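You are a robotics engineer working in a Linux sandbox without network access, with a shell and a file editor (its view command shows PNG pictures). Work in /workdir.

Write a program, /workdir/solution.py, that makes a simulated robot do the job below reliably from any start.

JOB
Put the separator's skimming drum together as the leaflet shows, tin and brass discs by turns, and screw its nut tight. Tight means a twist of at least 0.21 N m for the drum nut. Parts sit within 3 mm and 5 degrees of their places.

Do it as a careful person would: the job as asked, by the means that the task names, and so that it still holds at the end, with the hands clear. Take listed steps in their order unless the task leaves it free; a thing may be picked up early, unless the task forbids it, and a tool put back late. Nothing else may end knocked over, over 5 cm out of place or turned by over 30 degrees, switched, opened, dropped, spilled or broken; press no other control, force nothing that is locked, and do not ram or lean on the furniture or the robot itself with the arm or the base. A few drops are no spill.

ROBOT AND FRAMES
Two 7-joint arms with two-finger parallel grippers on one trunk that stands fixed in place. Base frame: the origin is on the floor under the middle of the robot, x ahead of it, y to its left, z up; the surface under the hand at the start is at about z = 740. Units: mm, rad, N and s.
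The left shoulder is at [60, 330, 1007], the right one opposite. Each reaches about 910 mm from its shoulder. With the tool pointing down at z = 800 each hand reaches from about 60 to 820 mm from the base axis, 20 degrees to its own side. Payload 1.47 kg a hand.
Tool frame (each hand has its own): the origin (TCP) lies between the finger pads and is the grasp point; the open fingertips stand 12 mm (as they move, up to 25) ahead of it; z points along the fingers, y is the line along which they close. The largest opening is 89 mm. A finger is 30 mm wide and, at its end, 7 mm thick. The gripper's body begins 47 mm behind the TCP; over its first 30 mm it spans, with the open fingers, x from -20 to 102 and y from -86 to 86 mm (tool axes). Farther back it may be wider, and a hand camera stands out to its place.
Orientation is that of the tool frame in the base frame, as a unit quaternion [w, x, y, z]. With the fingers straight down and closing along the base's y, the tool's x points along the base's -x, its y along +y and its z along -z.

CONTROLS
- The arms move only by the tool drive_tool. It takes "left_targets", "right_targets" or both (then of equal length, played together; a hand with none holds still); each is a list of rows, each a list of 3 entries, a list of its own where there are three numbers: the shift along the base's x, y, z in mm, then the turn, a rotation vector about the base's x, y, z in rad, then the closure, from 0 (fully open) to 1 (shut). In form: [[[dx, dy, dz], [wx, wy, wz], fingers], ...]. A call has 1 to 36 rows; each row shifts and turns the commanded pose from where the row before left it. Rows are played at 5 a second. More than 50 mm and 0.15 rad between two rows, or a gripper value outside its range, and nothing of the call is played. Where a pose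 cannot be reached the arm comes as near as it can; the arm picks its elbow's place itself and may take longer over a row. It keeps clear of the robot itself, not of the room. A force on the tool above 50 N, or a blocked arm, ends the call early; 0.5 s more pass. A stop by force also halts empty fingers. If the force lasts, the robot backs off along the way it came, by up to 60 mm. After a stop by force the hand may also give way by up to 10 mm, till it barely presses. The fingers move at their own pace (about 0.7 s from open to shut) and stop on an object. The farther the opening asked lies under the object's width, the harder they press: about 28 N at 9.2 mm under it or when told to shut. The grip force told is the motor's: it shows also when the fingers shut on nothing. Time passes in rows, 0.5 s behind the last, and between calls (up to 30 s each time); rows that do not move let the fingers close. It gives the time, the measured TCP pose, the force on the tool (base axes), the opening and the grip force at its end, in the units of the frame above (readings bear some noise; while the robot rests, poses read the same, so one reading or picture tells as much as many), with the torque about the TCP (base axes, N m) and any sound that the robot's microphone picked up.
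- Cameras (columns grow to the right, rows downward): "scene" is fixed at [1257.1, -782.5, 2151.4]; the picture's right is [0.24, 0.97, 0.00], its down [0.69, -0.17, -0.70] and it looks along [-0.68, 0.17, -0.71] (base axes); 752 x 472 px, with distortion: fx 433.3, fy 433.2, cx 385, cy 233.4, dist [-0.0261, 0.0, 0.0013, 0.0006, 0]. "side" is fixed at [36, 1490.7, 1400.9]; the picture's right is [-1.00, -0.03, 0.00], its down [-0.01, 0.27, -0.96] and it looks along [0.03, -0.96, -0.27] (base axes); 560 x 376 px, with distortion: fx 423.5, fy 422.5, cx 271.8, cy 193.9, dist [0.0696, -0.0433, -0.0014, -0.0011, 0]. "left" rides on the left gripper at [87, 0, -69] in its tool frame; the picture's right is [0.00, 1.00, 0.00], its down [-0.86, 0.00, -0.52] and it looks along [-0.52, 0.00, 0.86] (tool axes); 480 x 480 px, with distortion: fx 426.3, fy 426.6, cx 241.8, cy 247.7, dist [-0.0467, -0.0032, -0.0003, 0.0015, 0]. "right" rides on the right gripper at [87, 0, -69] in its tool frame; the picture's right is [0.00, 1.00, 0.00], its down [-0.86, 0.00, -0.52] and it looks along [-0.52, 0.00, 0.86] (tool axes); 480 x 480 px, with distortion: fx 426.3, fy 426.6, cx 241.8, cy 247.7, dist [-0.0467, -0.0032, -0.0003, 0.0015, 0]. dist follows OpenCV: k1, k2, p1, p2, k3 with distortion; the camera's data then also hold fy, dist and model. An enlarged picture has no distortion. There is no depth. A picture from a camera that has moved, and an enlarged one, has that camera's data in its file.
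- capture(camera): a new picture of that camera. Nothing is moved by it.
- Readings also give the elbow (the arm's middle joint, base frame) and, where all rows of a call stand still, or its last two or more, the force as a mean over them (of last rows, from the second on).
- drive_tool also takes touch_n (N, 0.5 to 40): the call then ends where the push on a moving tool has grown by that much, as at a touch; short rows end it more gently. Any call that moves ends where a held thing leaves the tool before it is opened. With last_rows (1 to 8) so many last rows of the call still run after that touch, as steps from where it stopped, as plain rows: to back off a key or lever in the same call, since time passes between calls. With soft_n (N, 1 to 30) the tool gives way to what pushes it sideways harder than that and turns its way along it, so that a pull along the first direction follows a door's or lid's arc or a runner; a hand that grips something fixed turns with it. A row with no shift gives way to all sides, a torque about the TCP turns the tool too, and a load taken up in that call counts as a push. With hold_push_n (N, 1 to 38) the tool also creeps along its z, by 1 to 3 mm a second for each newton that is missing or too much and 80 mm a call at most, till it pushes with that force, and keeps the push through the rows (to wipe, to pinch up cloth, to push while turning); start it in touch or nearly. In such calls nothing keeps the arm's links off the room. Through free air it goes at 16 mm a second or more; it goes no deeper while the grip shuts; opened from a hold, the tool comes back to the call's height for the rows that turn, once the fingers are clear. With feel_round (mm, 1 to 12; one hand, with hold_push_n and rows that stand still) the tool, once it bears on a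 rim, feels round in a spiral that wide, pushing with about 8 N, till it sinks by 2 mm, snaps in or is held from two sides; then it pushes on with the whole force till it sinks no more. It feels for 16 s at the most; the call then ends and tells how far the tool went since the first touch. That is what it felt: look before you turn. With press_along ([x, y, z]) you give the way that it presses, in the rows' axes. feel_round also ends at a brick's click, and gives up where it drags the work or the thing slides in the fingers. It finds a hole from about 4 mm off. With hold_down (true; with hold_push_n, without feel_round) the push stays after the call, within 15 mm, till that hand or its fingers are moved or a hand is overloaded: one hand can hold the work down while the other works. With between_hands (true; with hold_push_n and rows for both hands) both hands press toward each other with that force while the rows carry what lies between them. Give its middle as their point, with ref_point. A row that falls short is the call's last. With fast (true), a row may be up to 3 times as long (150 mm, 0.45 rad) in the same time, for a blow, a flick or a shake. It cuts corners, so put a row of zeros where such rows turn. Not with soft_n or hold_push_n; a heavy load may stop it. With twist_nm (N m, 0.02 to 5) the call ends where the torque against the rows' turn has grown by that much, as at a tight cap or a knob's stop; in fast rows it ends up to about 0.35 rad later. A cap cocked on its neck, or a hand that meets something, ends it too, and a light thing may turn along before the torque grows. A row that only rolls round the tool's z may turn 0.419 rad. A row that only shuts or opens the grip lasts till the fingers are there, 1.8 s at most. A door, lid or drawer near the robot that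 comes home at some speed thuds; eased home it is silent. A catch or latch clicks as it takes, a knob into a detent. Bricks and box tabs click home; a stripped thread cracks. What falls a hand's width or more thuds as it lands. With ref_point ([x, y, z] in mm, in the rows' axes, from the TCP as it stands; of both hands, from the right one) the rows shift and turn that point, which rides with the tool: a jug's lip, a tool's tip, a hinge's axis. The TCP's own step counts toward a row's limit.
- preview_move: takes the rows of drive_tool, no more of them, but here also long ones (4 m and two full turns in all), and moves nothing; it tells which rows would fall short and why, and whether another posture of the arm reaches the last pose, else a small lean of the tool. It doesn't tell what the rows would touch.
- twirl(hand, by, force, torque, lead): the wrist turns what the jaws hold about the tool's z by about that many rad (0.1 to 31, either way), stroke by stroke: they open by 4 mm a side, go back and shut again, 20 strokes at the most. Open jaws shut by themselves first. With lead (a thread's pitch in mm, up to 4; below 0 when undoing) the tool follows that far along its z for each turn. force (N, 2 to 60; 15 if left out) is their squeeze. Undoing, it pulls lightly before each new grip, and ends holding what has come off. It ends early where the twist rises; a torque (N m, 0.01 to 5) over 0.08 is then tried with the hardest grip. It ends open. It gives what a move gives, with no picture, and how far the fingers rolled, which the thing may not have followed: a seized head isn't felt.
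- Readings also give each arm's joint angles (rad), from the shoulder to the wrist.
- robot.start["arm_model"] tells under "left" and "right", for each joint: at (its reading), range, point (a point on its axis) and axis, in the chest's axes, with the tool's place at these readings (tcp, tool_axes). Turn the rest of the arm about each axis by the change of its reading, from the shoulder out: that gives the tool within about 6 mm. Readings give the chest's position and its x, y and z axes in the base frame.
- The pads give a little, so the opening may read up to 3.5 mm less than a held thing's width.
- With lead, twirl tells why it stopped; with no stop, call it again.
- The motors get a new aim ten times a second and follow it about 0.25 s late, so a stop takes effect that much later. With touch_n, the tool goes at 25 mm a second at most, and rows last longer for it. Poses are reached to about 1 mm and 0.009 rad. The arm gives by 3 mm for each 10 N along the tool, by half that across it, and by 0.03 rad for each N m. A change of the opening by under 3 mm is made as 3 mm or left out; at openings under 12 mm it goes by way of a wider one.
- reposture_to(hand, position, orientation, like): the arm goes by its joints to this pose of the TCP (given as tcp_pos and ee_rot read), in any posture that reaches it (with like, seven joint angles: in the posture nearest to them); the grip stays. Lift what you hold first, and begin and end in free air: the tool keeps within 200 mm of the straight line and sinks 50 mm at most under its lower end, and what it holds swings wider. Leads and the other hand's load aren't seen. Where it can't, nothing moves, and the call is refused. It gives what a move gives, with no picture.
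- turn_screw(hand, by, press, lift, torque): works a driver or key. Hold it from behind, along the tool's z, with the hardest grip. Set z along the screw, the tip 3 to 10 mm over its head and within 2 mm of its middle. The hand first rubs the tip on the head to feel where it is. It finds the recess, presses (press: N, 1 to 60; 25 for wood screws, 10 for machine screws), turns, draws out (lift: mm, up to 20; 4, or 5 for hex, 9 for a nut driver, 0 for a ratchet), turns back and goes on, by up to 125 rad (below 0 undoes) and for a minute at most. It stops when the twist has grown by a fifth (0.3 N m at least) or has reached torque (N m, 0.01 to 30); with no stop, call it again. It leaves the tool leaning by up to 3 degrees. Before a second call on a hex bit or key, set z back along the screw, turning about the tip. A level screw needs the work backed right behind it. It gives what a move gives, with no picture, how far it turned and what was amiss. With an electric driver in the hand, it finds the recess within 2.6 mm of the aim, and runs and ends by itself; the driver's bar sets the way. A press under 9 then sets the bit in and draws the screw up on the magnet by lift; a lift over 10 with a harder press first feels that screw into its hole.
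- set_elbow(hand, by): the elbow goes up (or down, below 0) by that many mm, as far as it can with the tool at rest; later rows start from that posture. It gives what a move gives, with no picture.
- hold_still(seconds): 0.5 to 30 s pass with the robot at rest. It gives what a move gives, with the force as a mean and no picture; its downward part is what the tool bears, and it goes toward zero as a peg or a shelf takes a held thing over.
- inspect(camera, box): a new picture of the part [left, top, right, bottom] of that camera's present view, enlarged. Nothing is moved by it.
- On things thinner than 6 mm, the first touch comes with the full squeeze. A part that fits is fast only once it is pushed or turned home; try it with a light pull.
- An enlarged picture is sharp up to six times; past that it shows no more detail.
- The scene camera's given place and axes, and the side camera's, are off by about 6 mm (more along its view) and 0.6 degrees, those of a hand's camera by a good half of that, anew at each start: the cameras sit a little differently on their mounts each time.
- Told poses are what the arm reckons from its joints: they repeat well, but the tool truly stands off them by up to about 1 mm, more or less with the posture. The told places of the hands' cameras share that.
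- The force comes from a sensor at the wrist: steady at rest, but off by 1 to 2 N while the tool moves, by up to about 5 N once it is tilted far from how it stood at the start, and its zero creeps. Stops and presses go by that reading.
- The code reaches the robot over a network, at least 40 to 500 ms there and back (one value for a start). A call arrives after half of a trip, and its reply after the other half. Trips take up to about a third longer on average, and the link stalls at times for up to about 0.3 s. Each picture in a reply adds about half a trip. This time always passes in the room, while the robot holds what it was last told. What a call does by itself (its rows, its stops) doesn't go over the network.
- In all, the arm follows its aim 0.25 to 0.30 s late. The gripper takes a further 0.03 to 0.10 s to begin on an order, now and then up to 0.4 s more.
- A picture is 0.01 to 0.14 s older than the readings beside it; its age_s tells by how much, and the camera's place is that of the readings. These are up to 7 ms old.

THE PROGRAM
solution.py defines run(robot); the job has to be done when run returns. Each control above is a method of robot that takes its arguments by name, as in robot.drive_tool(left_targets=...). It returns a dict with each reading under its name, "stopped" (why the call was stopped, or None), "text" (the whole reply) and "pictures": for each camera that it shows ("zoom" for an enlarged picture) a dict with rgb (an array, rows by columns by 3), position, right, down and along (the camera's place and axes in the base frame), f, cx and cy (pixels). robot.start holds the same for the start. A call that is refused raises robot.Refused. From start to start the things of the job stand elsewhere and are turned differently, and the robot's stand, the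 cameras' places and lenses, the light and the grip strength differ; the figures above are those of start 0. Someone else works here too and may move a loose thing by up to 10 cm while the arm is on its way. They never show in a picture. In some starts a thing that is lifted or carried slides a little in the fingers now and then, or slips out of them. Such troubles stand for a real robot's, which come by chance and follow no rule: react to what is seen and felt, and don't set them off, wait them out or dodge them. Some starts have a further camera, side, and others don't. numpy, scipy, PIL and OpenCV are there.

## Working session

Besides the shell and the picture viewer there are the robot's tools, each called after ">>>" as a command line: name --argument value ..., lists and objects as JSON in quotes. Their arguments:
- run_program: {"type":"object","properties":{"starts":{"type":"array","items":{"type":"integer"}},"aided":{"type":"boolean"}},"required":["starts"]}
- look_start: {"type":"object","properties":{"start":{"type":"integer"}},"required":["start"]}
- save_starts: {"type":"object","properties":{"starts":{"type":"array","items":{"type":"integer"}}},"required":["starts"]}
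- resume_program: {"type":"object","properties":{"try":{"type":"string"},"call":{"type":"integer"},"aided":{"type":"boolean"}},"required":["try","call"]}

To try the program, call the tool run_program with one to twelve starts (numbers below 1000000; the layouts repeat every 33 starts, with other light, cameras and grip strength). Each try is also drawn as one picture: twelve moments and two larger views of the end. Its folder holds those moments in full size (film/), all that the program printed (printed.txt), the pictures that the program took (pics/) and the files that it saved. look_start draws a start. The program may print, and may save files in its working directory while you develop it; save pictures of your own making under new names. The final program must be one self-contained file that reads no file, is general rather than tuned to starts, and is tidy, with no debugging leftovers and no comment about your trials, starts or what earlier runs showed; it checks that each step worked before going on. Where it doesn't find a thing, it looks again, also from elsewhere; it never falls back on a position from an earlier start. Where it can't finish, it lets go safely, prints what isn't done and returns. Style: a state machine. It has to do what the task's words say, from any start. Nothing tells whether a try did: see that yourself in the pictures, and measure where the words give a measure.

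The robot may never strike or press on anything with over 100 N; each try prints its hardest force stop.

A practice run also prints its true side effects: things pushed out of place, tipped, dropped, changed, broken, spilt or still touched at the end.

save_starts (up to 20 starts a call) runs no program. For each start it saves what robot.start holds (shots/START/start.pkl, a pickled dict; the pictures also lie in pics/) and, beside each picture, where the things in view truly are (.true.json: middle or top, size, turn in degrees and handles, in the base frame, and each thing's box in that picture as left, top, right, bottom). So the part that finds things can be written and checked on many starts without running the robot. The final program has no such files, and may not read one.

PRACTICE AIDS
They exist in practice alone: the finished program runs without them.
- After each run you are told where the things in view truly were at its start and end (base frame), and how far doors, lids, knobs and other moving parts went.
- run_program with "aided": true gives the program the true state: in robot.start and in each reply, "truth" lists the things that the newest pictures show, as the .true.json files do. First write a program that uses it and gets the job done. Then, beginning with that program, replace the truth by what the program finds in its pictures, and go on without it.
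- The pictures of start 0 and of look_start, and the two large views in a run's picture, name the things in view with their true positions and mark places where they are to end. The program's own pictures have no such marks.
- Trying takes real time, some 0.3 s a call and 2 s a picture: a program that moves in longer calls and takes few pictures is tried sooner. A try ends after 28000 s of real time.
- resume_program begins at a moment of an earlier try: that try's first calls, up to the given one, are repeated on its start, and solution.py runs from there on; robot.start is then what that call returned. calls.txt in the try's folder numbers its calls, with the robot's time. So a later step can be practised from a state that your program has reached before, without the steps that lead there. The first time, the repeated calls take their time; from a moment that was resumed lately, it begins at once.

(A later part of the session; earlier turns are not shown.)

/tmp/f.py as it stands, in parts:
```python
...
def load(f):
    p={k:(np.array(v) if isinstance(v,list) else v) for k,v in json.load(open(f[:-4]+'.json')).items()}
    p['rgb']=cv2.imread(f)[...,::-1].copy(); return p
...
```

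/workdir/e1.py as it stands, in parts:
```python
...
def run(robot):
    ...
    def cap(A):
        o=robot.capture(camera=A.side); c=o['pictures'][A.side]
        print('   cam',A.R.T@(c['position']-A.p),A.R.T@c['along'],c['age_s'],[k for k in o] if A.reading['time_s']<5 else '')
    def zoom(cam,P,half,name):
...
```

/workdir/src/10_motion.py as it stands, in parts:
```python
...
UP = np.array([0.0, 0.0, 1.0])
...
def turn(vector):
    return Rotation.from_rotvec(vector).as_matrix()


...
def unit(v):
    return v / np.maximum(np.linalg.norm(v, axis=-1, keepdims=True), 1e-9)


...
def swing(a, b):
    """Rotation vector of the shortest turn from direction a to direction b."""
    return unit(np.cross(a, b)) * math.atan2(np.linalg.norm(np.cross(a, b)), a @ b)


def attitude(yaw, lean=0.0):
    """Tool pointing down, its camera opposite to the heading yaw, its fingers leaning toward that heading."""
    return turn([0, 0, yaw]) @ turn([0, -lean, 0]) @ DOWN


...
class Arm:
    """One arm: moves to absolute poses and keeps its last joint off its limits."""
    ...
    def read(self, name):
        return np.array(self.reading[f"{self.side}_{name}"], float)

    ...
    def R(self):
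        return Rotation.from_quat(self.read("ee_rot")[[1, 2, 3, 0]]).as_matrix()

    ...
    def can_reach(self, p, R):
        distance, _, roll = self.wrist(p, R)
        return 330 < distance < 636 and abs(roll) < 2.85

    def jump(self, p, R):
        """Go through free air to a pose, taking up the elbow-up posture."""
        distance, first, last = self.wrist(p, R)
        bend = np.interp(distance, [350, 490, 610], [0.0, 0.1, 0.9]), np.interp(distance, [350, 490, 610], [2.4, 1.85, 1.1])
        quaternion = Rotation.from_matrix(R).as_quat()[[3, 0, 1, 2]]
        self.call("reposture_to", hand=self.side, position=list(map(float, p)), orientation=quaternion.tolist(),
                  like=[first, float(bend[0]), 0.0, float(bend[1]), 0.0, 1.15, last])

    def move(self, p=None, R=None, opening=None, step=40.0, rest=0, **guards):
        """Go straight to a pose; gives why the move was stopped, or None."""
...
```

View /workdir/view/m.png

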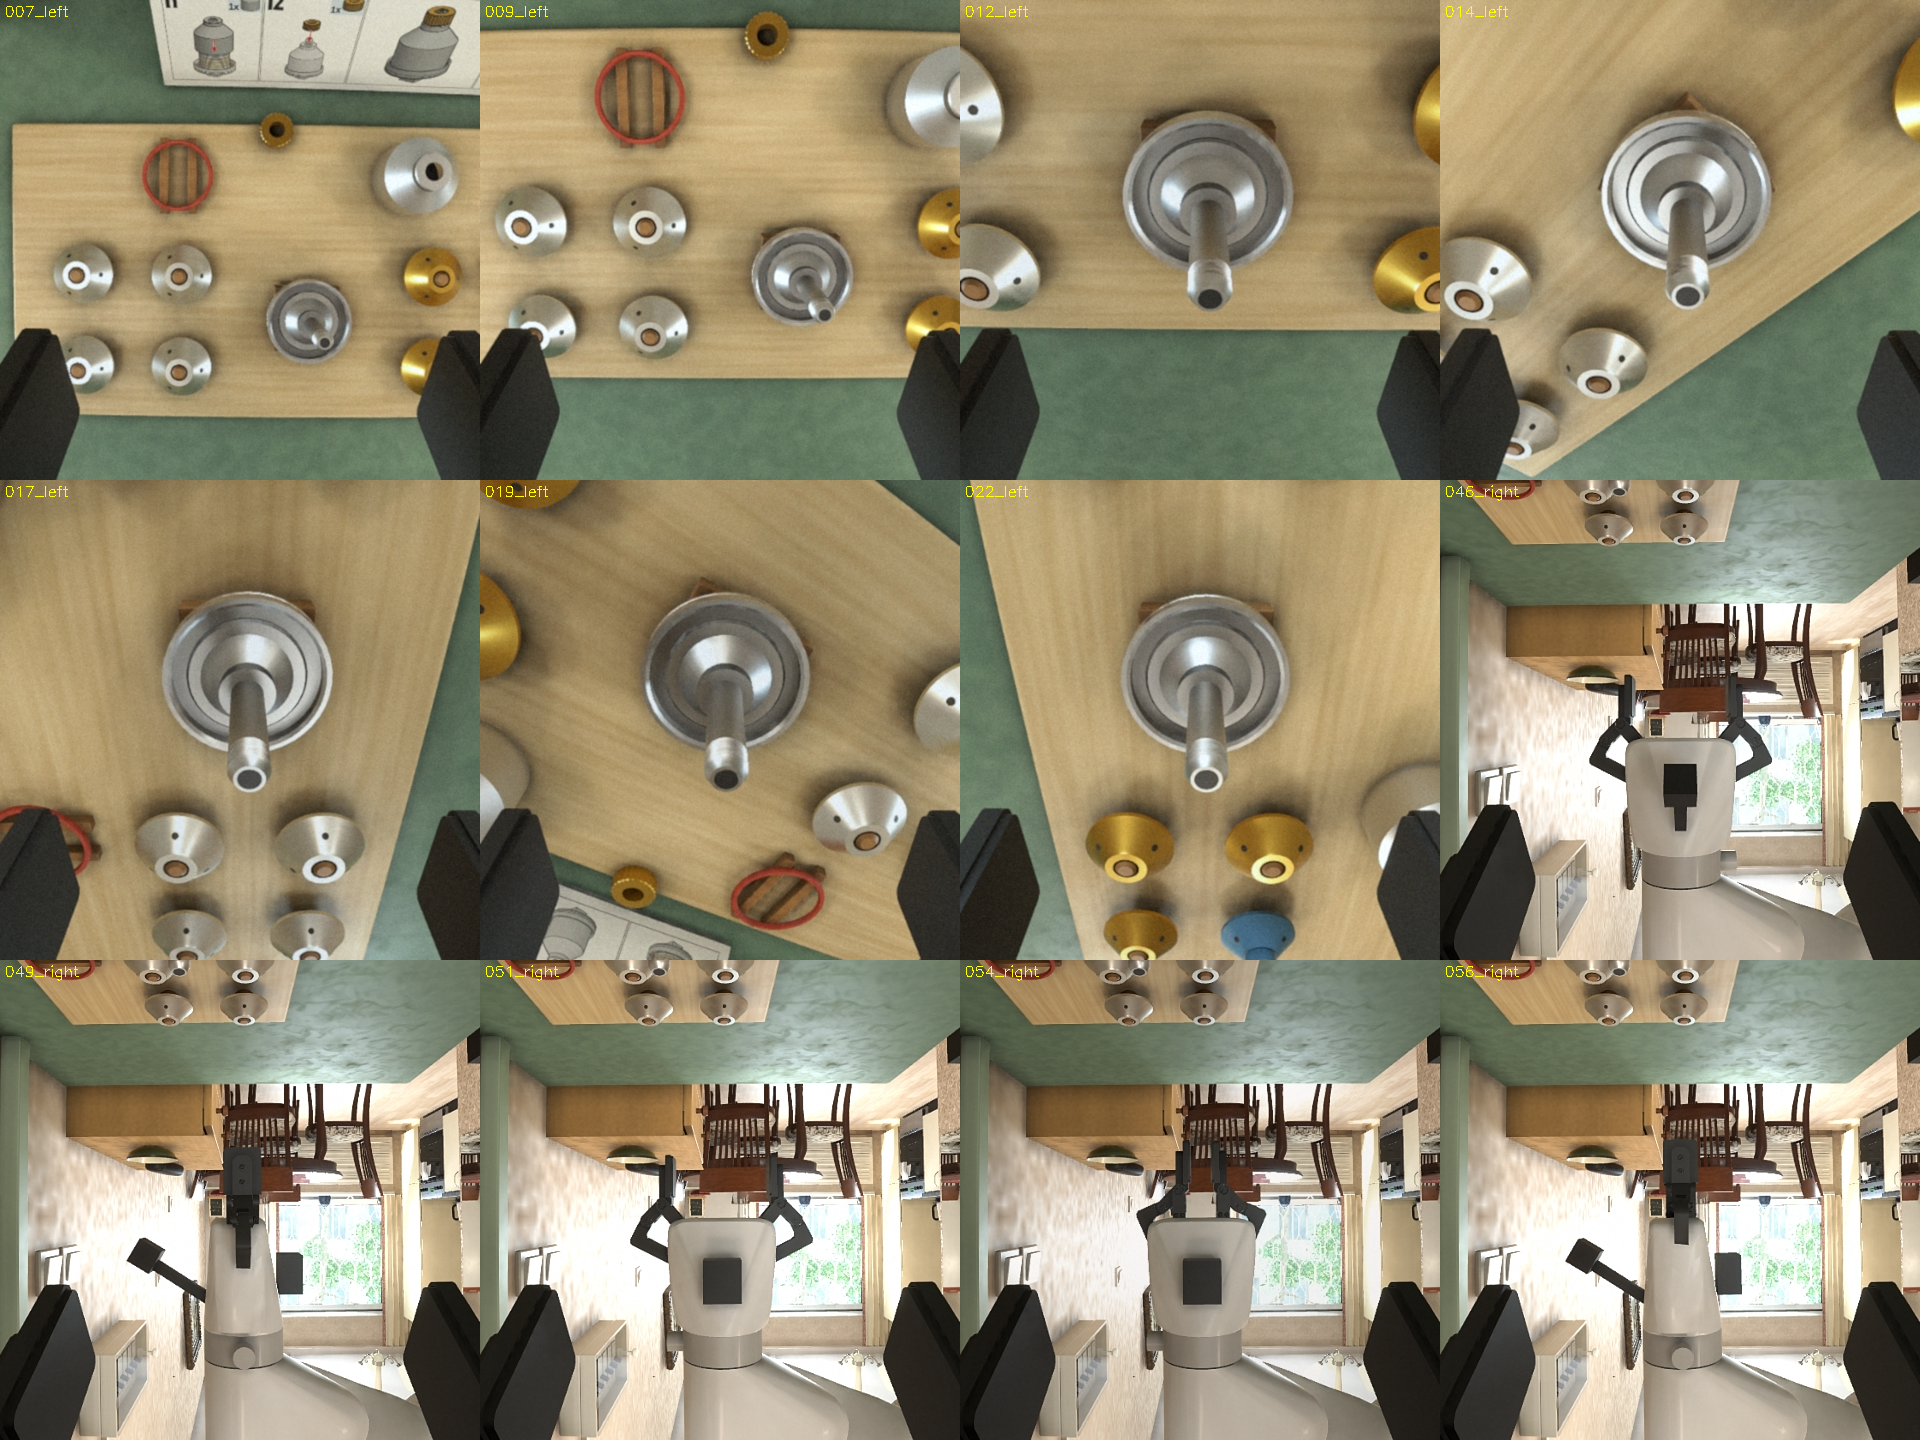

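```bash
cd /workdir; cat > src/20_vision.py <<'EOF'


class Shape:
    """A solid of revolution about z, given by its section: (radius, height) corners, anticlockwise."""

    def __init__(self, *corners):
        self.a = np.array(corners, float)
        self.b = np.roll(self.a, -1, axis=0)
        self.normal = unit(self.b - self.a) @ [[0, -1], [1, 0]]
        self.radius, self.half = self.a[:, 0].max(), self.a[:, 1].max()

    def hides(self, points, eye):
        """Which of the points the solid hides from the eye (all in its own frame)."""
        d = unit(eye - points)[:, None]
        o = points[:, None]
        nr, nz = self.normal.T
        c, e = (self.normal * self.a).sum(1) - nz * o[..., 2], nz * d[..., 2]
        qa = nr ** 2 * (d[..., :2] ** 2).sum(-1) - e ** 2 + 1e-12
        qb = nr ** 2 * (o * d)[..., :2].sum(-1) + c * e
        square = qb ** 2 - qa * (nr ** 2 * (o[..., :2] ** 2).sum(-1) - c ** 2)
        hidden = np.zeros(len(points), bool)
        for sign in (-1, 1):
            t = (-qb + sign * np.sqrt(np.maximum(square, 0))) / qa
            hit = o + t[..., None] * d
            section = np.stack([np.hypot(hit[..., 0], hit[..., 1]), hit[..., 2]], -1) - self.a
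            share = (section * (self.b - self.a)).sum(-1) / ((self.b - self.a) ** 2).sum(-1)
            on_face = (np.abs((section * self.normal).sum(-1)) < 0.01) & (share >= 0) & (share <= 1)
            hidden |= (on_face & (t > 0.7)).any(1)
        return hidden

    def outline(self, eye, spacing):
        """Points and directions along the creases and limbs that the eye sees."""
        points, directions = [], []
        bearing, distance = math.atan2(eye[1], eye[0]), math.hypot(eye[0], eye[1])
        for (r, z), end, before, after in zip(self.a, self.b, np.roll(self.normal, 1, axis=0), self.normal):
            if r > 0:
                angle = bearing + np.linspace(0, 2 * math.pi, max(16, int(6.3 * r / spacing)), endpoint=False)
                sight = np.stack([distance * np.cos(angle - bearing) - r, np.full(len(angle), eye[2] - z)], 1)
                faces = sight @ before > 0, sight @ after > 0
                convex = before[0] * after[1] > before[1] * after[0]
                angle = angle[(faces[0] ^ faces[1]) & convex | faces[0] & faces[1] & (before @ after < 0.85)]
                points.append(np.stack([r * np.cos(angle), r * np.sin(angle), z + 0 * angle], 1))
                directions.append(np.stack([-np.sin(angle), np.cos(angle), 0 * angle], 1))
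            n = int(math.dist((r, z), end) / spacing)
            if after[0] > 0.1 and n and abs(r - after[1] / after[0] * (eye[2] - z)) < distance:
                spread = math.acos((r - after[1] / after[0] * (eye[2] - z)) / distance)
                for angle in (bearing - spread, bearing + spread):
                    lift = np.array([[math.cos(angle), math.sin(angle), 0], UP])
                    points.append(((r, z) + np.outer((np.arange(n) + 0.5) / n, end - (r, z))) @ lift)
                    directions.append(np.tile(unit(end - (r, z)) @ lift, (n, 1)))
        points, directions = np.concatenate(points), np.concatenate(directions)
        seen = ~self.hides(points, eye)
        return points[seen], directions[seen]


class Body:
    """A shape at a pose, with how well the pictures bore that pose out."""

    def __init__(self, shape, p, R=np.eye(3), quality=0.0):
        self.shape, self.p, self.R, self.quality = shape, np.array(p, float), R, quality

    @property
    def axis(self):
        return self.R[:, 2]

    @property
    def tilt(self):
        return math.acos(np.clip(self.axis[2], -1, 1))

    def local(self, points):
        return (points - self.p) @ self.R

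    def world(self, points):
        return points @ self.R.T + self.p


class View:
    """An undistorted picture with its camera's pose."""

    def __init__(self, picture, eye, axes):
        self.K = np.array([[picture["f"], 0, picture["cx"]], [0, picture.get("fy", picture["f"]), picture["cy"]], [0, 0, 1]])
        rgb = picture["rgb"].astype(np.float32)
        size = rgb.shape[1::-1]
        maps = cv2.initUndistortRectifyMap(self.K, np.array(picture.get("dist", [0.0] * 5), float), None, self.K, size, cv2.CV_32FC1)
        self.rgb = cv2.GaussianBlur(cv2.remap(rgb, *maps, cv2.INTER_CUBIC, borderMode=cv2.BORDER_REPLICATE), (0, 0), 0.7)
        self.gradients = [cv2.Sobel(self.rgb, cv2.CV_32F, 1 - k, k, scale=1 / 8) for k in (0, 1)]
        self.grain = float(np.median(np.linalg.norm(self.gradients[0], axis=2)))
        self.free = np.zeros(rgb.shape[:2], np.uint8)
        self.free[4:-4, 4:-4] = 1
        self.eye, self.axes = eye, axes

    def project(self, points):
        q = (points - self.eye) @ self.axes @ self.K.T
        return q[..., :2] / np.maximum(q[..., 2:], 1e-3)

    def ray(self, pixel):
        return unit(self.axes @ np.linalg.solve(self.K, [pixel[0], pixel[1], 1.0]))

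    def at(self, image, pixels):
        pixels = np.asarray(pixels, np.float32)
        flat = pixels.reshape(-1, pixels.shape[-2] if pixels.ndim > 2 else 1, 2)
        return cv2.remap(image, flat, None, cv2.INTER_LINEAR).reshape(pixels.shape[:-1] + image.shape[2:])

    def edges(self, body, others, spacing=4.0):
        """The body's outline as far as it is in sight: world points, pixels and normals in the picture."""
        scale = np.linalg.norm(body.p - self.eye) / self.K[0, 0]
        points, directions = body.shape.outline(body.local(self.eye), spacing * scale)
        points, directions = body.world(points), directions @ body.R.T
        pixels = self.project(points)
        seen = self.at(self.free, pixels) > 0
        for other in others:
            if np.linalg.norm(np.cross(other.p - self.eye, unit(body.p - self.eye))) < 70 + body.shape.radius:
                seen &= ~other.shape.hides(other.local(points), other.local(self.eye))
        normals = unit(self.project(points + 0.1 * directions) - pixels) @ [[0, -1], [1, 0]]
        return points[seen], pixels[seen], normals[seen]

    def contrast(self, pixels, normals, offsets):
        """Strength (0 to 1) of edges that run across the normals, at offsets along them."""
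        line = pixels[:, None] + offsets[:, None] * normals[:, None]
        gx, gy = (self.at(g, line) for g in self.gradients)
        nx, ny = normals[:, None, None, 0], normals[:, None, None, 1]
        across, along = np.linalg.norm(gx * nx + gy * ny, axis=2), np.linalg.norm(gy * nx - gx * ny, axis=2)
        strength = np.maximum(across - along - self.grain, 0)
        return strength / (strength + 4 + 2 * self.grain), across


def fit(body, views, spread, others=(), passes=3):
    """Fit a body's pose to the edges in the views. spread: the doubt in x, y, z (mm) and in tilt (rad)."""
    spread = np.array([*spread, spread[3]], float) + 1e-6
    start, random = body, np.random.default_rng(0)
    for round_ in range(passes):
        wide = round_ == 0
        slopes, strengths, sharp = [], [], []
        offsets = np.arange(-40, 40.1, 1.0) if wide else np.arange(-4, 4.1, 0.5)
        tilts = np.array([body.R[:, 0], body.R[:, 1]])
        for view in views:
            points, pixels, normals = view.edges(body, others)
            if len(points):
                moves = [*np.eye(3), *(np.cross(w, points - body.p) for w in tilts)]
                slopes.append(np.stack([((view.project(points + 0.01 * m) - pixels) * normals).sum(1) * 100 for m in moves], 1) * spread)
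                strength, across = view.contrast(pixels, normals, offsets)
                strengths.append(strength)
                sharp.append(across)
        if sum(map(len, slopes)) < 25:
            return Body(body.shape, body.p, body.R)
        slopes, strengths, sharp = map(np.concatenate, (slopes, strengths, sharp))
        rows = np.arange(len(slopes))
        if wide:
            step = np.zeros(5)
            for width, blur in ((1.0, 2.0), (0.3, 1.2), (0.1, 0.5)):
                table = cv2.GaussianBlur(strengths, (0, 1), blur)
                trials = step + width * random.standard_normal((1500, 5))
                index = np.clip(np.rint(trials @ slopes.T + 40).astype(int), 0, 80)
                step = trials[np.argmax(table[rows, index].mean(1) - 0.002 * (trials ** 2).sum(1))]
            quality = 0.0
        else:
            peaks = (sharp[:, 1:-1] >= sharp[:, :-2]) & (sharp[:, 1:-1] > sharp[:, 2:])
            best = np.argmax(peaks * strengths[:, 1:-1] * np.exp(-(offsets[1:-1] / 2.5) ** 2), 1)
            low, mid, high = (sharp[rows, best + k] for k in range(3))
            found = offsets[best + 1] + 0.25 * np.clip((high - low) / np.maximum(2 * mid - low - high, 1e-6), -1, 1)
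            weight = strengths[rows, best + 1] * peaks[rows, best]
            gone = np.r_[body.p - start.p, tilts @ swing(start.axis, body.axis)] / spread
            step = np.zeros(5)
            for tolerance in (2.0, 1.0, 0.7, 0.7):
                w = weight / (1 + ((found - slopes @ step) / tolerance) ** 2) ** 2
                step = np.linalg.solve((slopes.T * w) @ slopes + np.eye(5), (slopes.T * w) @ found - gone)
            quality = float(np.mean((weight > 0.25) & (np.abs(found - slopes @ step) < 1.0)))
        step = step * spread
        body = Body(body.shape, body.p + step[:3], turn(step[3:] @ tilts) @ body.R, quality)
    return body
EOF
cat > dev.py <<'EOF'
import glob,json,pickle,os,time,sys
for f in sorted(glob.glob('/workdir/src/[0-2]*.py')): exec(compile(open(f).read(),f,'exec'))
np.set_printoptions(precision=2,suppress=True,linewidth=170)
def loadpic(f,corr=np.zeros(6)):
    j=json.load(open(f[:-4]+'.json')); j=j.get('camera',j) if isinstance(j.get('camera'),dict) else j
    j['rgb']=cv2.imread(f)[:,:,::-1].copy()
    ax=Rotation.from_matrix(np.array([j['right'],j['down'],j['along']]).T).as_matrix()
    v=View(j,np.array(j['position'])+ax@corr[:3],ax@turn(corr[3:])); v.told=(np.array(j['position']),ax); return v
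def draw(v,bodies,others=(),z=2,box=None,txt=''):
    im=cv2.resize(np.clip(v.rgb,0,255).astype(np.uint8)[:,:,::-1],None,fx=z,fy=z,interpolation=cv2.INTER_CUBIC)
    for b in bodies:
        _,px,_=v.edges(b,[o for o in list(others)+list(bodies) if o is not b],4)
        for u in px: cv2.circle(im,tuple(int(t) for t in np.rint(((u+0.5)*z-0.5)*16)),16,(255,0,255),-1,cv2.LINE_AA,4)
    if box is not None:
        c=((v.project(box[0])+0.5)*z); h=box[1]*z*v.K[0,0]/np.linalg.norm(box[0]-v.eye)
        im=cv2.warpAffine(im,np.array([[240/h,0,240-c[0]*240/h],[0,240/h,240-c[1]*240/h]]),(480,480))
    cv2.putText(im,txt,(4,16),0,0.5,(0,255,255),1)
    return im
def mont(ims,n,name='view/m.png',size=None):
    ims=list(ims)
    if size: ims=[cv2.resize(i,(size,size),interpolation=cv2.INTER_AREA) for i in ims]
    while len(ims)%n: ims.append(np.zeros_like(ims[0]))
    cv2.imwrite(name,np.vstack([np.hstack(ims[i:i+n]) for i in range(0,len(ims),n)]))
EOF
cat > src/25_shapes.py <<'EOF'


DISC = Shape((8, 7), (12, 7), (25.5, -9), (27, -9), (27, -6.5), (13, 9), (8, 9))
DIVIDER = Shape((8, 3), (12, 3), (25.5, -13), (27, -13), (27, -10.5), (13, 5), (11, 5), (11, 13), (8, 13))
HOOD = Shape((8, 20), (14, 20), (30.5, 4), (30.5, -29), (32.5, -29), (32.5, 5), (15, 22), (15, 29), (8, 29))
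NUT = Shape((7.2, -6.5), (15, -6.5), (15, 6.5), (7.2, 6.5))
RING = Shape(*[(30.5 + 2 * math.cos(a), 2 * math.sin(a)) for a in np.arange(16) * math.pi / 8])
FOOT = Shape((0, -34), (37.5, -34), (37.5, -21.5), (34.5, -21.5), (34.5, -28), (26.5, -28), (26.5, -24), (20,-24), (11, -12), (7, -12), (7, 42), (5, 47), (4,47), (4,44), (0, 44))
EOF
cat runs/019_start2/pics/012_left.json; cat > v1.py <<'EOF'
from dev import *
fs=[f'runs/019_start2/pics/{k:03d}_left.png' for k in (7,9,12,14,17,19,22)]
ims=[]
for f in fs:
    v=loadpic(f); t=time.time()
    b=fit(Body(FOOT,[600,10,800]),[v],(4,4,4,0)); print(b.p,b.quality,v.grain,time.time()-t)
    ims.append(draw(v,[b],z=4,box=(b.p,65)))
v=loadpic(fs[1]); d=fit(Body(DISC,[640,125,775]),[v],(4,4,4,0)); print(d.p,d.quality); ims.append(draw(v,[d],z=4,box=(d.p,40)))
mont(ims,4)
EOF
python3 v1.py
```

```text
{"position": [686.5, 11.6, 959.5], "right": [0.0014, -1.0, 0.0003], "down": [-0.856, -0.001, 0.517], "along": [-0.517, -0.0009, -0.856], "f": 426.3, "cx": 241.8, "cy": 247.7, "fy": 426.6, "dist": [-0.0467, -0.0032, -0.0003, 0.0015, 0], "model": "radial", "age_s": 0.041}[601.02   9.27 808.31] 0.6936708860759494 1.5632762908935547 0.032335519790649414
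[602.16   8.67 804.78] 0.5820224719101124 1.5481934547424316 0.02860546112060547
[605.02   8.95 804.81] 0.48247978436657685 1.4083311557769775 0.05368852615356445
[602.65   5.72 805.4 ] 0.5252659574468085 1.602975606918335 0.05104637145996094
[598.84   5.11 809.46] 0.5575916230366492 1.8012425899505615 0.0599820613861084
[595.8   10.11 804.65] 0.510752688172043 1.6118574142456055 0.04856562614440918
[602.01  15.7  808.37] 0.5092838196286472 1.8532207012176514 0.0496213436126709
[643.62 124.92 781.09] 0.7906976744186046
```

View /workdir/view/m.png

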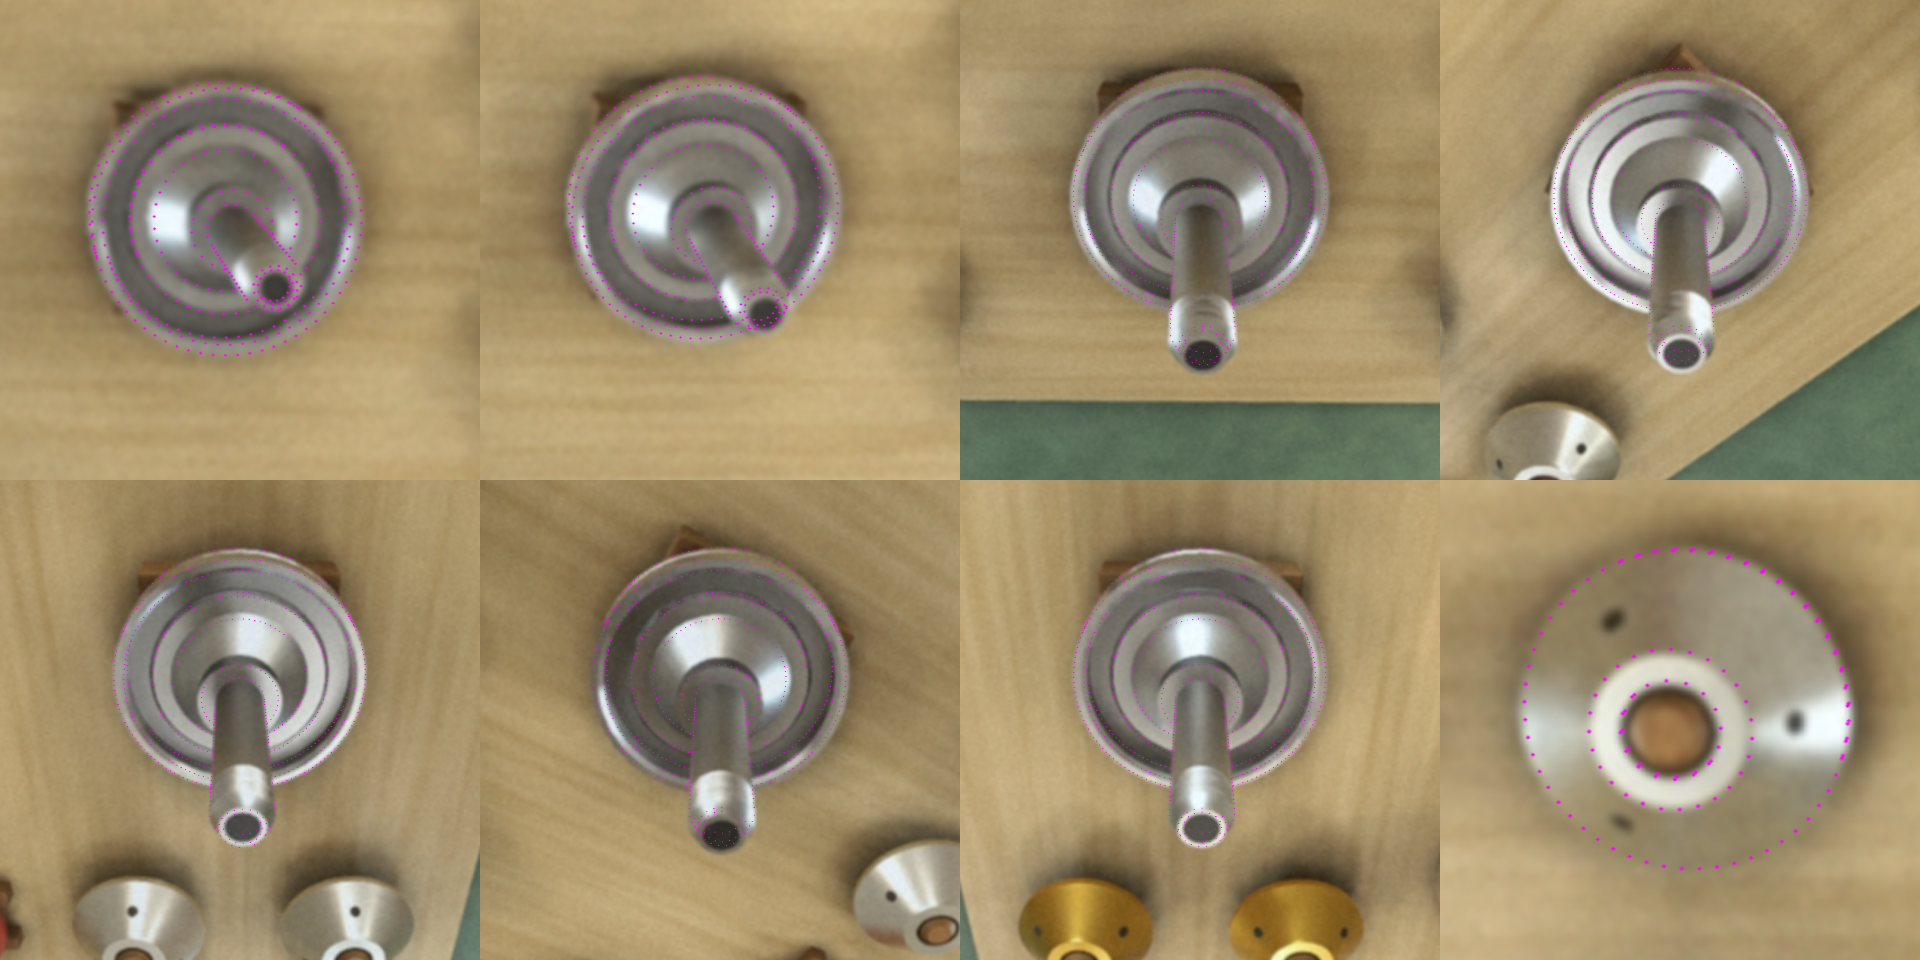

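```bash
cd /workdir; cat > e2.py <<'EOF'
import pickle
np.set_printoptions(precision=2,suppress=True,linewidth=170)
CAM=np.array([87,0,-70.]); ALONG=np.array([-0.517,0,0.856])
def run(robot):
    L=Arm(robot,'left'); R=Arm(robot,'right'); log=[]
    def rec(A,tag,o,key):
        log.append(dict(tag=tag,side=A.side,pic=o['pictures'][key],p=A.p,R=A.R,q=A.read('joint angles'),opening=A.read('opening'),truth=o.get('truth')))
    def cap(A,tag):
        o=robot.capture(camera=A.side); rec(A,tag,o,A.side); return o
    def park(A):
        A.jump(np.array([540,A.sign*400,1020]),attitude(A.sign*math.pi))
    park(L); park(R)
    T=robot.start['truth']; get=lambda n:[np.array(t['centre']) for t in T if t['name']==n]
    F=get('drum foot')[0]
    for A,things in ((L,[('foot',F,55),('tin',F+[40,115,-25],36),('ring',get('sealing ring')[0],45)]),(R,[('foot',F,55),('div',get('dividing disc')[0],36),('hood',get('drum hood')[0],48),('nut',get('drum nut')[0],22)])):
        s=A.sign
        A.move(F+[0,0,160],attitude(s*math.pi))
        for p,yaw,lean in (([0,0,160],180,0),([0,0,90],180,0),([0,0,90],90,0),([0,0,90],30,0),([-30,0,90],180,-0.45),([0,0,90],260,0),([30,0,110],180,0.3)):
            A.move(F+p,attitude(s*math.radians(yaw),lean),rest=3); cap(A,'cal')
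        for name,P,half in things:
            for yaw,lean,dist in ((180,-0.54,230),(80,0.1,240),(20,0.62,290)):
                Q=attitude(s*math.radians(yaw),lean); p=P-Q@(CAM+dist*ALONG)
                A.move([*A.p[:2],max(A.p[2],900)]); A.move([*p[:2],max(p[2],900)],Q); A.move(p,Q,rest=3,touch_n=5)
                print(name,yaw,A.p-p,A.can_reach(p,Q),A.reading['stopped'])
                h=int(half*426/dist); o=robot.inspect(camera=A.side,box=[242-h,248-h,242+h,248+h]); rec(A,name,o,'zoom')
        A.move([*A.p[:2],950]); park(A)
    pickle.dump(log,open('log.pkl','wb'))
EOF
cat src/10_motion.py e2.py > solution.py
```

```text
(no output)
```

>>> run_program --starts '[0]' --aided true

```text
start 0: the program ran to its end; ended at 212 s after 120 calls; force stops 0; side effects: none; picture: runs/020_start0/film.png
truly, at the start (base frame, mm): sealing ring middle [730.0, 130.0, 762.0], turned -90.0 degrees; tin disc middle [555.0, 125.0, 775.0], turned -90.0 degrees; brass disc middle [555.0, -105.0, 775.0], turned -90.0 degrees; tin disc middle [555.0, 215.0, 775.0], turned -90.0 degrees; brass disc middle [555.0, -195.0, 775.0], turned -90.0 degrees; tin disc middle [640.0, 125.0, 775.0], turned -90.0 degrees; brass disc middle [640.0, -105.0, 775.0], turned -90.0 degrees; tin disc middle [640.0, 215.0, 775.0], turned -90.0 degrees; dividing disc middle [640.0, -195.0, 779.0], turned -90.0 degrees; drum hood middle [730.0, -110.0, 781.0], turned -90.0 degrees; drum nut middle [765.0, -19.0, 758.0], turned 151.0 degrees; drum foot middle [600.0, 10.0, 800.0], turned -90.0 degrees; drying board middle [640.0, 10.0, 763.0], turned -90.0 degrees
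truly, at the end (base frame, mm): sealing ring middle [730.0, 130.0, 762.0], turned -90.0 degrees; tin disc middle [555.0, 125.0, 775.0], turned -90.0 degrees; brass disc middle [555.0, -105.0, 775.0], turned -90.0 degrees; tin disc middle [555.0, 215.0, 775.0], turned -90.0 degrees; brass disc middle [555.0, -195.0, 775.0], turned -90.0 degrees; tin disc middle [640.0, 125.0, 775.0], turned -90.0 degrees; brass disc middle [640.0, -105.0, 775.0], turned -90.0 degrees; tin disc middle [640.0, 215.0, 775.0], turned -90.0 degrees; dividing disc middle [640.0, -195.0, 779.0], turned -90.0 degrees; drum hood middle [730.0, -110.0, 781.0], turned -90.0 degrees; drum nut middle [765.0, -19.0, 758.0], turned 151.0 degrees; key dish middle [765.0, 740.0, 856.0], turned -77.0 degrees
foot 180 [ 0.16 -0.5   0.37] True None
foot 80 [-0.15 -0.55 -0.26] True None
foot 20 [ 0.25 -0.26  0.2 ] True None
tin 180 [-0.44  0.4  -0.63] True None
tin 80 [ 0.75 -0.75 -0.06] True None
tin 20 [-0.35  0.44  0.1 ] True None
ring 180 [-0.44 -0.3  -0.33] True None
ring 80 [-0.45  0.05  0.64] False None
ring 20 [-0.35  0.04  0.6 ] True None
foot 180 [0.26 0.2  0.07] True None
foot 80 [ 0.35 -0.05 -0.26] True None
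foot 20 [ 0.05  0.06 -0.6 ] True None
div 180 [ 0.96 -0.4  -0.33] True None
div 80 [0.25 0.45 0.04] True None
div 20 [-0.05  0.16 -0.1 ] False None
hood 180 [ 0.06 -0.1   0.17] True None
hood 80 [-2.85 -2.85 -0.86] False None
hood 20 [ 0.05 -0.44  0.2 ] True None
nut 180 [-1.14  0.1   0.17] True None
nut 80 [-14.75 -22.35  10.34] False None
nut 20 [-0.75  0.06  0.2 ] True None
```

```bash
cd /workdir; cat >> dev.py <<'EOF'
MOUNT_P=np.array([87,0,-70.]); MOUNT_R=Rotation.from_matrix(np.array([[0,1,0],[-0.856,0,-0.517],[-0.517,0,0.856]]).T).as_matrix()
def told(e,mode):
    c=e['pic']
    if mode=='cam': return np.array(c['position']),Rotation.from_matrix(np.array([c['right'],c['down'],c['along']]).T).as_matrix()
    return e['p']+e['R']@MOUNT_P, e['R']@MOUNT_R
def mkview(e,corr=np.zeros(6),mode='cam'):
    p,ax=told(e,mode); return View(e['pic'],p+ax@corr[:3],ax@turn(corr[3:]))
EOF
cat > v2.py <<'EOF'
from dev import *
log=pickle.load(open('runs/020_start0/log.pkl','rb'))
ims=[cv2.resize(e['pic']['rgb'][:,:,::-1],(480,480)) for e in log if e['tag']!='cal']
ims=ims[:9]+ims[12:]
mont([ims[i*3+j] for j in range(3) for i in range(6)],6,size=330)
for side in('left','right'):
    es=[e for e in log if e['tag']=='cal' and e['side']==side]
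    for mode in('cam','tcp'):
        x=np.zeros(9); 
        for it in range(2):
            obs=[]
            for e in es:
                v=mkview(e,x[:6],mode); b=fit(Body(FOOT,[600,10,800]+x[6:]),[v],(4,4,4,0) if it==0 else (1,1,1,0)); obs.append((v.project(b.world(np.array([[0,0,47.],[0,0,-22]]))),b.quality))
            def res(x):
                r=[]
                for e,(u,q) in zip(es,obs):
                    p,ax=told(e,mode); P=np.array([[600,10,847],[600,10,778.]])+x[6:]
                    c=(P-p-ax@x[:3])@(ax@turn(x[3:6])); r.append(((c@v.K.T)[:,:2]/c[:,2:]-u)*c[:,2:]/426)
                return np.r_[np.ravel(r)/0.3,x[:3]/4,x[3:6]/0.007]
            r=least_squares(res,x); x=r.x
        print(side,mode,x[:3],np.degrees(x[3:6]),x[6:],'rms',np.sqrt(np.mean(r.fun[:-6]**2))*0.3,[round(q,2) for u,q in obs])
        print((r.fun[:-6]*0.3).reshape(-1,4).T)
EOF
python3 v2.py
```

```text
left cam [-1.36 -0.41  6.39] [-0.35 -0.1  -0.04] [ 0.61 -0.47 -0.84] rms 0.39656708185502626 [0.54, 0.53, 0.6, 0.51, 0.64, 0.6, 0.46]
[[-0.08  0.2   0.07 -0.01  0.   -0.17 -0.19]
 [-0.04 -0.55 -0.82  1.07  0.29 -0.6   0.85]
 [-0.03  0.25  0.12  0.03  0.05 -0.12 -0.13]
 [-0.02 -0.33 -0.55  0.37  0.27 -0.34  0.4 ]]
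left tcp [-1.71 -0.02  5.07] [-0.28  0.02 -0.  ] [-0.29 -0.04 -2.2 ] rms 0.20392301079540406 [0.51, 0.47, 0.55, 0.44, 0.59, 0.6, 0.51]
[[-0.17 -0.2  -0.02  0.05  0.18 -0.36  0.44]
 [-0.25 -0.22  0.23 -0.13 -0.11  0.03  0.03]
 [-0.15 -0.17  0.    0.08  0.18 -0.34  0.47]
 [-0.02 -0.09  0.29  0.11 -0.02  0.11  0.04]]
right cam [-3.07  0.55  4.84] [-0.24 -0.12 -0.02] [ 0.1  -0.16 -1.06] rms 0.2748209647158951 [0.56, 0.54, 0.57, 0.52, 0.63, 0.58, 0.43]
[[-0.23  0.06 -0.28 -0.03 -0.1   0.08  0.23]
 [-0.06 -0.45 -0.56  0.83  0.12 -0.26  0.36]
 [-0.15  0.15 -0.2   0.03 -0.02  0.16  0.28]
 [-0.02 -0.24 -0.33  0.3   0.14  0.02  0.17]]
right tcp [-3.15  0.63  5.36] [-0.28 -0.1  -0.09] [ 0.29 -0.16 -0.14] rms 0.1800054969982585 [0.56, 0.54, 0.6, 0.5, 0.62, 0.58, 0.45]
[[-0.24 -0.04 -0.06 -0.02  0.15 -0.28  0.26]
 [-0.06 -0.25 -0.18 -0.08  0.17 -0.13  0.45]
 [-0.17  0.03  0.01  0.05  0.2  -0.22  0.3 ]
 [-0.09 -0.17 -0.08  0.03  0.14  0.04  0.2 ]]
```

View /workdir/view/m.png

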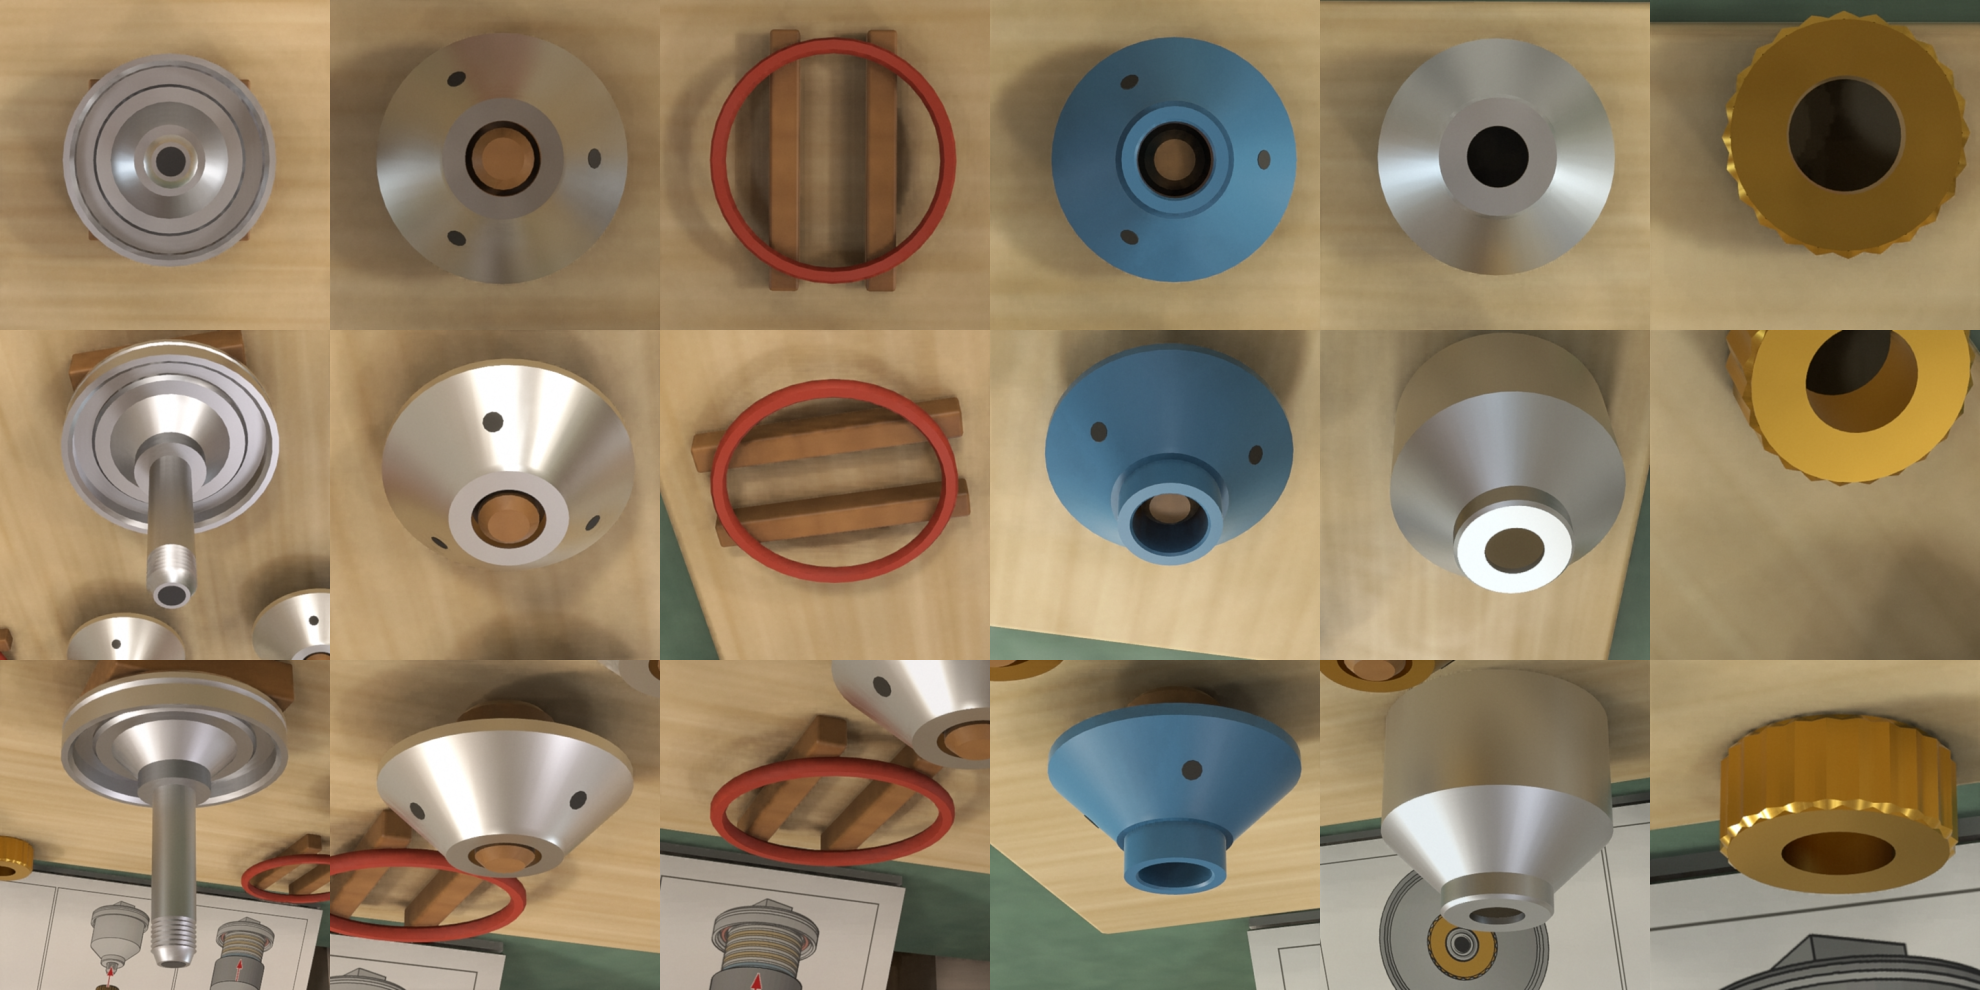

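```bash
cd /workdir; cat > v3.py <<'EOF'
from dev import *
log=pickle.load(open('runs/020_start0/log.pkl','rb'))
corr={'left':np.r_[-1.71,-0.02,5.07,np.radians([-0.28,0.02,0])],'right':np.r_[-3.15,0.63,5.36,np.radians([-0.28,-0.1,-0.09])]}
P={'foot':(FOOT,[600,10,800]),'tin':(DISC,[640,125,775]),'ring':(RING,[730,130,762]),'div':(DIVIDER,[640,-195,779]),'hood':(HOOD,[730,-110,781]),'nut':(NUT,[765,-19,758.5])}
ims=[]
for name,(sh,p) in P.items():
    side='left' if name in('tin','ring') else 'right'
    vs=[mkview(e,corr[side],'tcp') for e in log if e['tag']==name and e['side']==side]
    b=fit(Body(sh,p),vs,(1,1,1,0)); b=fit(b,vs,(.3,.3,.3,0)); print(name,b.p-p,b.quality)
    rs=np.arange(1,sh.radius+3,0.1); zs=np.arange(-sh.half-3,sh.half+3,0.1)
    ang=np.linspace(0,2*np.pi,60,endpoint=False); H=np.zeros((len(zs),len(rs)))
    for v in vs:
        for i,z in enumerate(zs):
            pts=np.stack([rs[:,None]*np.cos(ang),rs[:,None]*np.sin(ang),z+0*rs[:,None]*ang],-1)+b.p
            d=np.stack([-np.sin(ang),np.cos(ang),0*ang],-1)
            u=v.project(pts); n=unit(v.project(pts+0.1*d)-u)@[[0,-1],[1,0]]
            gx,gy=(v.at(g,u) for g in v.gradients)
            a=np.linalg.norm(gx*n[...,:1]+gy*n[...,1:],axis=2)-2*np.linalg.norm(gy*n[...,:1]-gx*n[...,1:],axis=2); a=np.maximum(a,0)
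            H[i]+=(a/(a+6)).mean(1)
    pk=(H==cv2.dilate(H,np.ones((7,7))))&(H>0.45*H.max())
    L=sorted([(H[i,j],rs[j],zs[i]) for i,j in zip(*np.nonzero(pk))],reverse=True)[:22]
    print('  ',[(round(r,1),round(z,1),round(h,2)) for h,r,z in np.array(L).tolist()])
    s=min(960/len(zs),480/len(rs)); im=cv2.applyColorMap((H[::-1]/H.max()*255).astype(np.uint8),cv2.COLORMAP_INFERNO); im=cv2.resize(im,None,fx=s,fy=s)
    cv2.polylines(im,[np.rint((sh.a-[rs[0],zs[-1]])*[10*s,-10*s]).astype(np.int32)],True,(255,255,0),1)
    c=np.zeros((960,480,3),np.uint8); c[:im.shape[0],:im.shape[1]]=im; ims.append(c)
mont([ims[0],ims[4],np.vstack([ims[1][:480],ims[3][:480]]),np.vstack([ims[2][:300],ims[5][:660]])],4)
EOF
python3 v3.py; python3 -c "
import json
for t in json.load(open('/workdir/start0/pics/000_scene.true.json')) if 0 else []: print(t)
import glob
f=glob.glob('/workdir/shots/0/pics/*scene*.true.json')[0]
j=json.load(open(f)); j=j if isinstance(j,list) else j[list(j)[-1]]
for t in j:
    if any(k in t['name'] for k in('drum','disc','ring','board')): print(t['name'],t.get('size'))
" | sort -u
```

```text
foot [0.25 0.03 0.94] 0.41864533866533366
   [(3.8, 46.8, 2.42), (26.2, -25.6, 2.17), (37.5, -21.5, 1.96), (35.3, -21.4, 1.88), (33.8, -22.8, 1.82), (27.5, -26.7, 1.8), (4.9, 46.8, 1.78), (21.0, -25.7, 1.77), (27.6, -27.9, 1.66), (12.0, -10.1, 1.57), (27.0, -24.9, 1.49), (3.8, 45.2, 1.44), (36.9, -33.1, 1.4), (26.7, -28.3, 1.4), (12.2, -16.1, 1.34), (26.8, -30.1, 1.33), (33.2, -18.7, 1.3), (4.0, 38.4, 1.3), (36.6, -31.2, 1.28), (32.9, -22.0, 1.28), (4.0, 36.9, 1.27), (3.7, 48.5, 1.26)]
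tin [-0.6  -0.22 -0.39] 0.3379345603271984
   [(7.7, 9.3, 2.07), (6.3, 9.3, 1.69), (12.3, 9.3, 1.52), (27.3, -6.2, 1.2), (7.7, 7.3, 1.12), (7.5, 11.2, 1.09), (6.3, 7.0, 1.0), (6.1, 11.7, 0.99)]
ring [-0.77 -0.12  0.27] 0.6130876747141042
   [(32.6, 0.9, 1.79), (29.3, 1.6, 1.67), (32.0, 1.7, 1.65), (28.6, -1.4, 1.62), (29.9, -2.9, 1.42), (28.4, 0.7, 1.34), (32.2, 3.2, 1.16), (28.0, 3.4, 1.14), (33.3, -4.3, 1.14), (33.1, -3.4, 1.11), (28.2, 2.0, 1.04), (29.0, -4.1, 1.02), (32.0, 4.5, 1.02), (28.9, 4.7, 1.0), (29.0, -4.6, 1.0), (27.8, 4.7, 0.93)]
div [0.16 0.33 0.15] 0.45091225021720244
   [(7.6, 12.6, 2.12), (8.1, 13.1, 1.85), (10.6, 13.0, 1.62), (27.0, -10.5, 1.47), (7.6, 14.0, 1.18), (7.0, 14.6, 1.07), (12.2, 5.0, 1.07), (10.0, 13.7, 1.03), (4.1, 7.2, 0.99), (27.6, -11.6, 0.99), (27.0, -13.1, 0.97)]
hood [0.16 0.06 0.24] 0.5169491525423728
   [(7.6, 29.2, 2.67), (14.5, 29.2, 1.92), (32.6, 5.0, 1.64), (7.6, 27.2, 1.39), (7.5, 31.7, 1.22)]
nut [ 0.18 -0.22 -0.25] 0.3157894736842105
   [(7.3, 6.6, 1.96), (14.4, 6.6, 1.21)]
brass disc [54.0, 54.0, 18.0]
dividing disc [54.0, 54.0, 26.0]
drum foot [75.0, 75.0, 95.0]
drum hood [65.0, 65.0, 58.0]
drum nut [30.0, 30.0, 13.0]
drying board [560.0, 280.0, 46.0]
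sealing ring [65.0, 65.0, 4.0]
tin disc [54.0, 54.0, 18.0]
```

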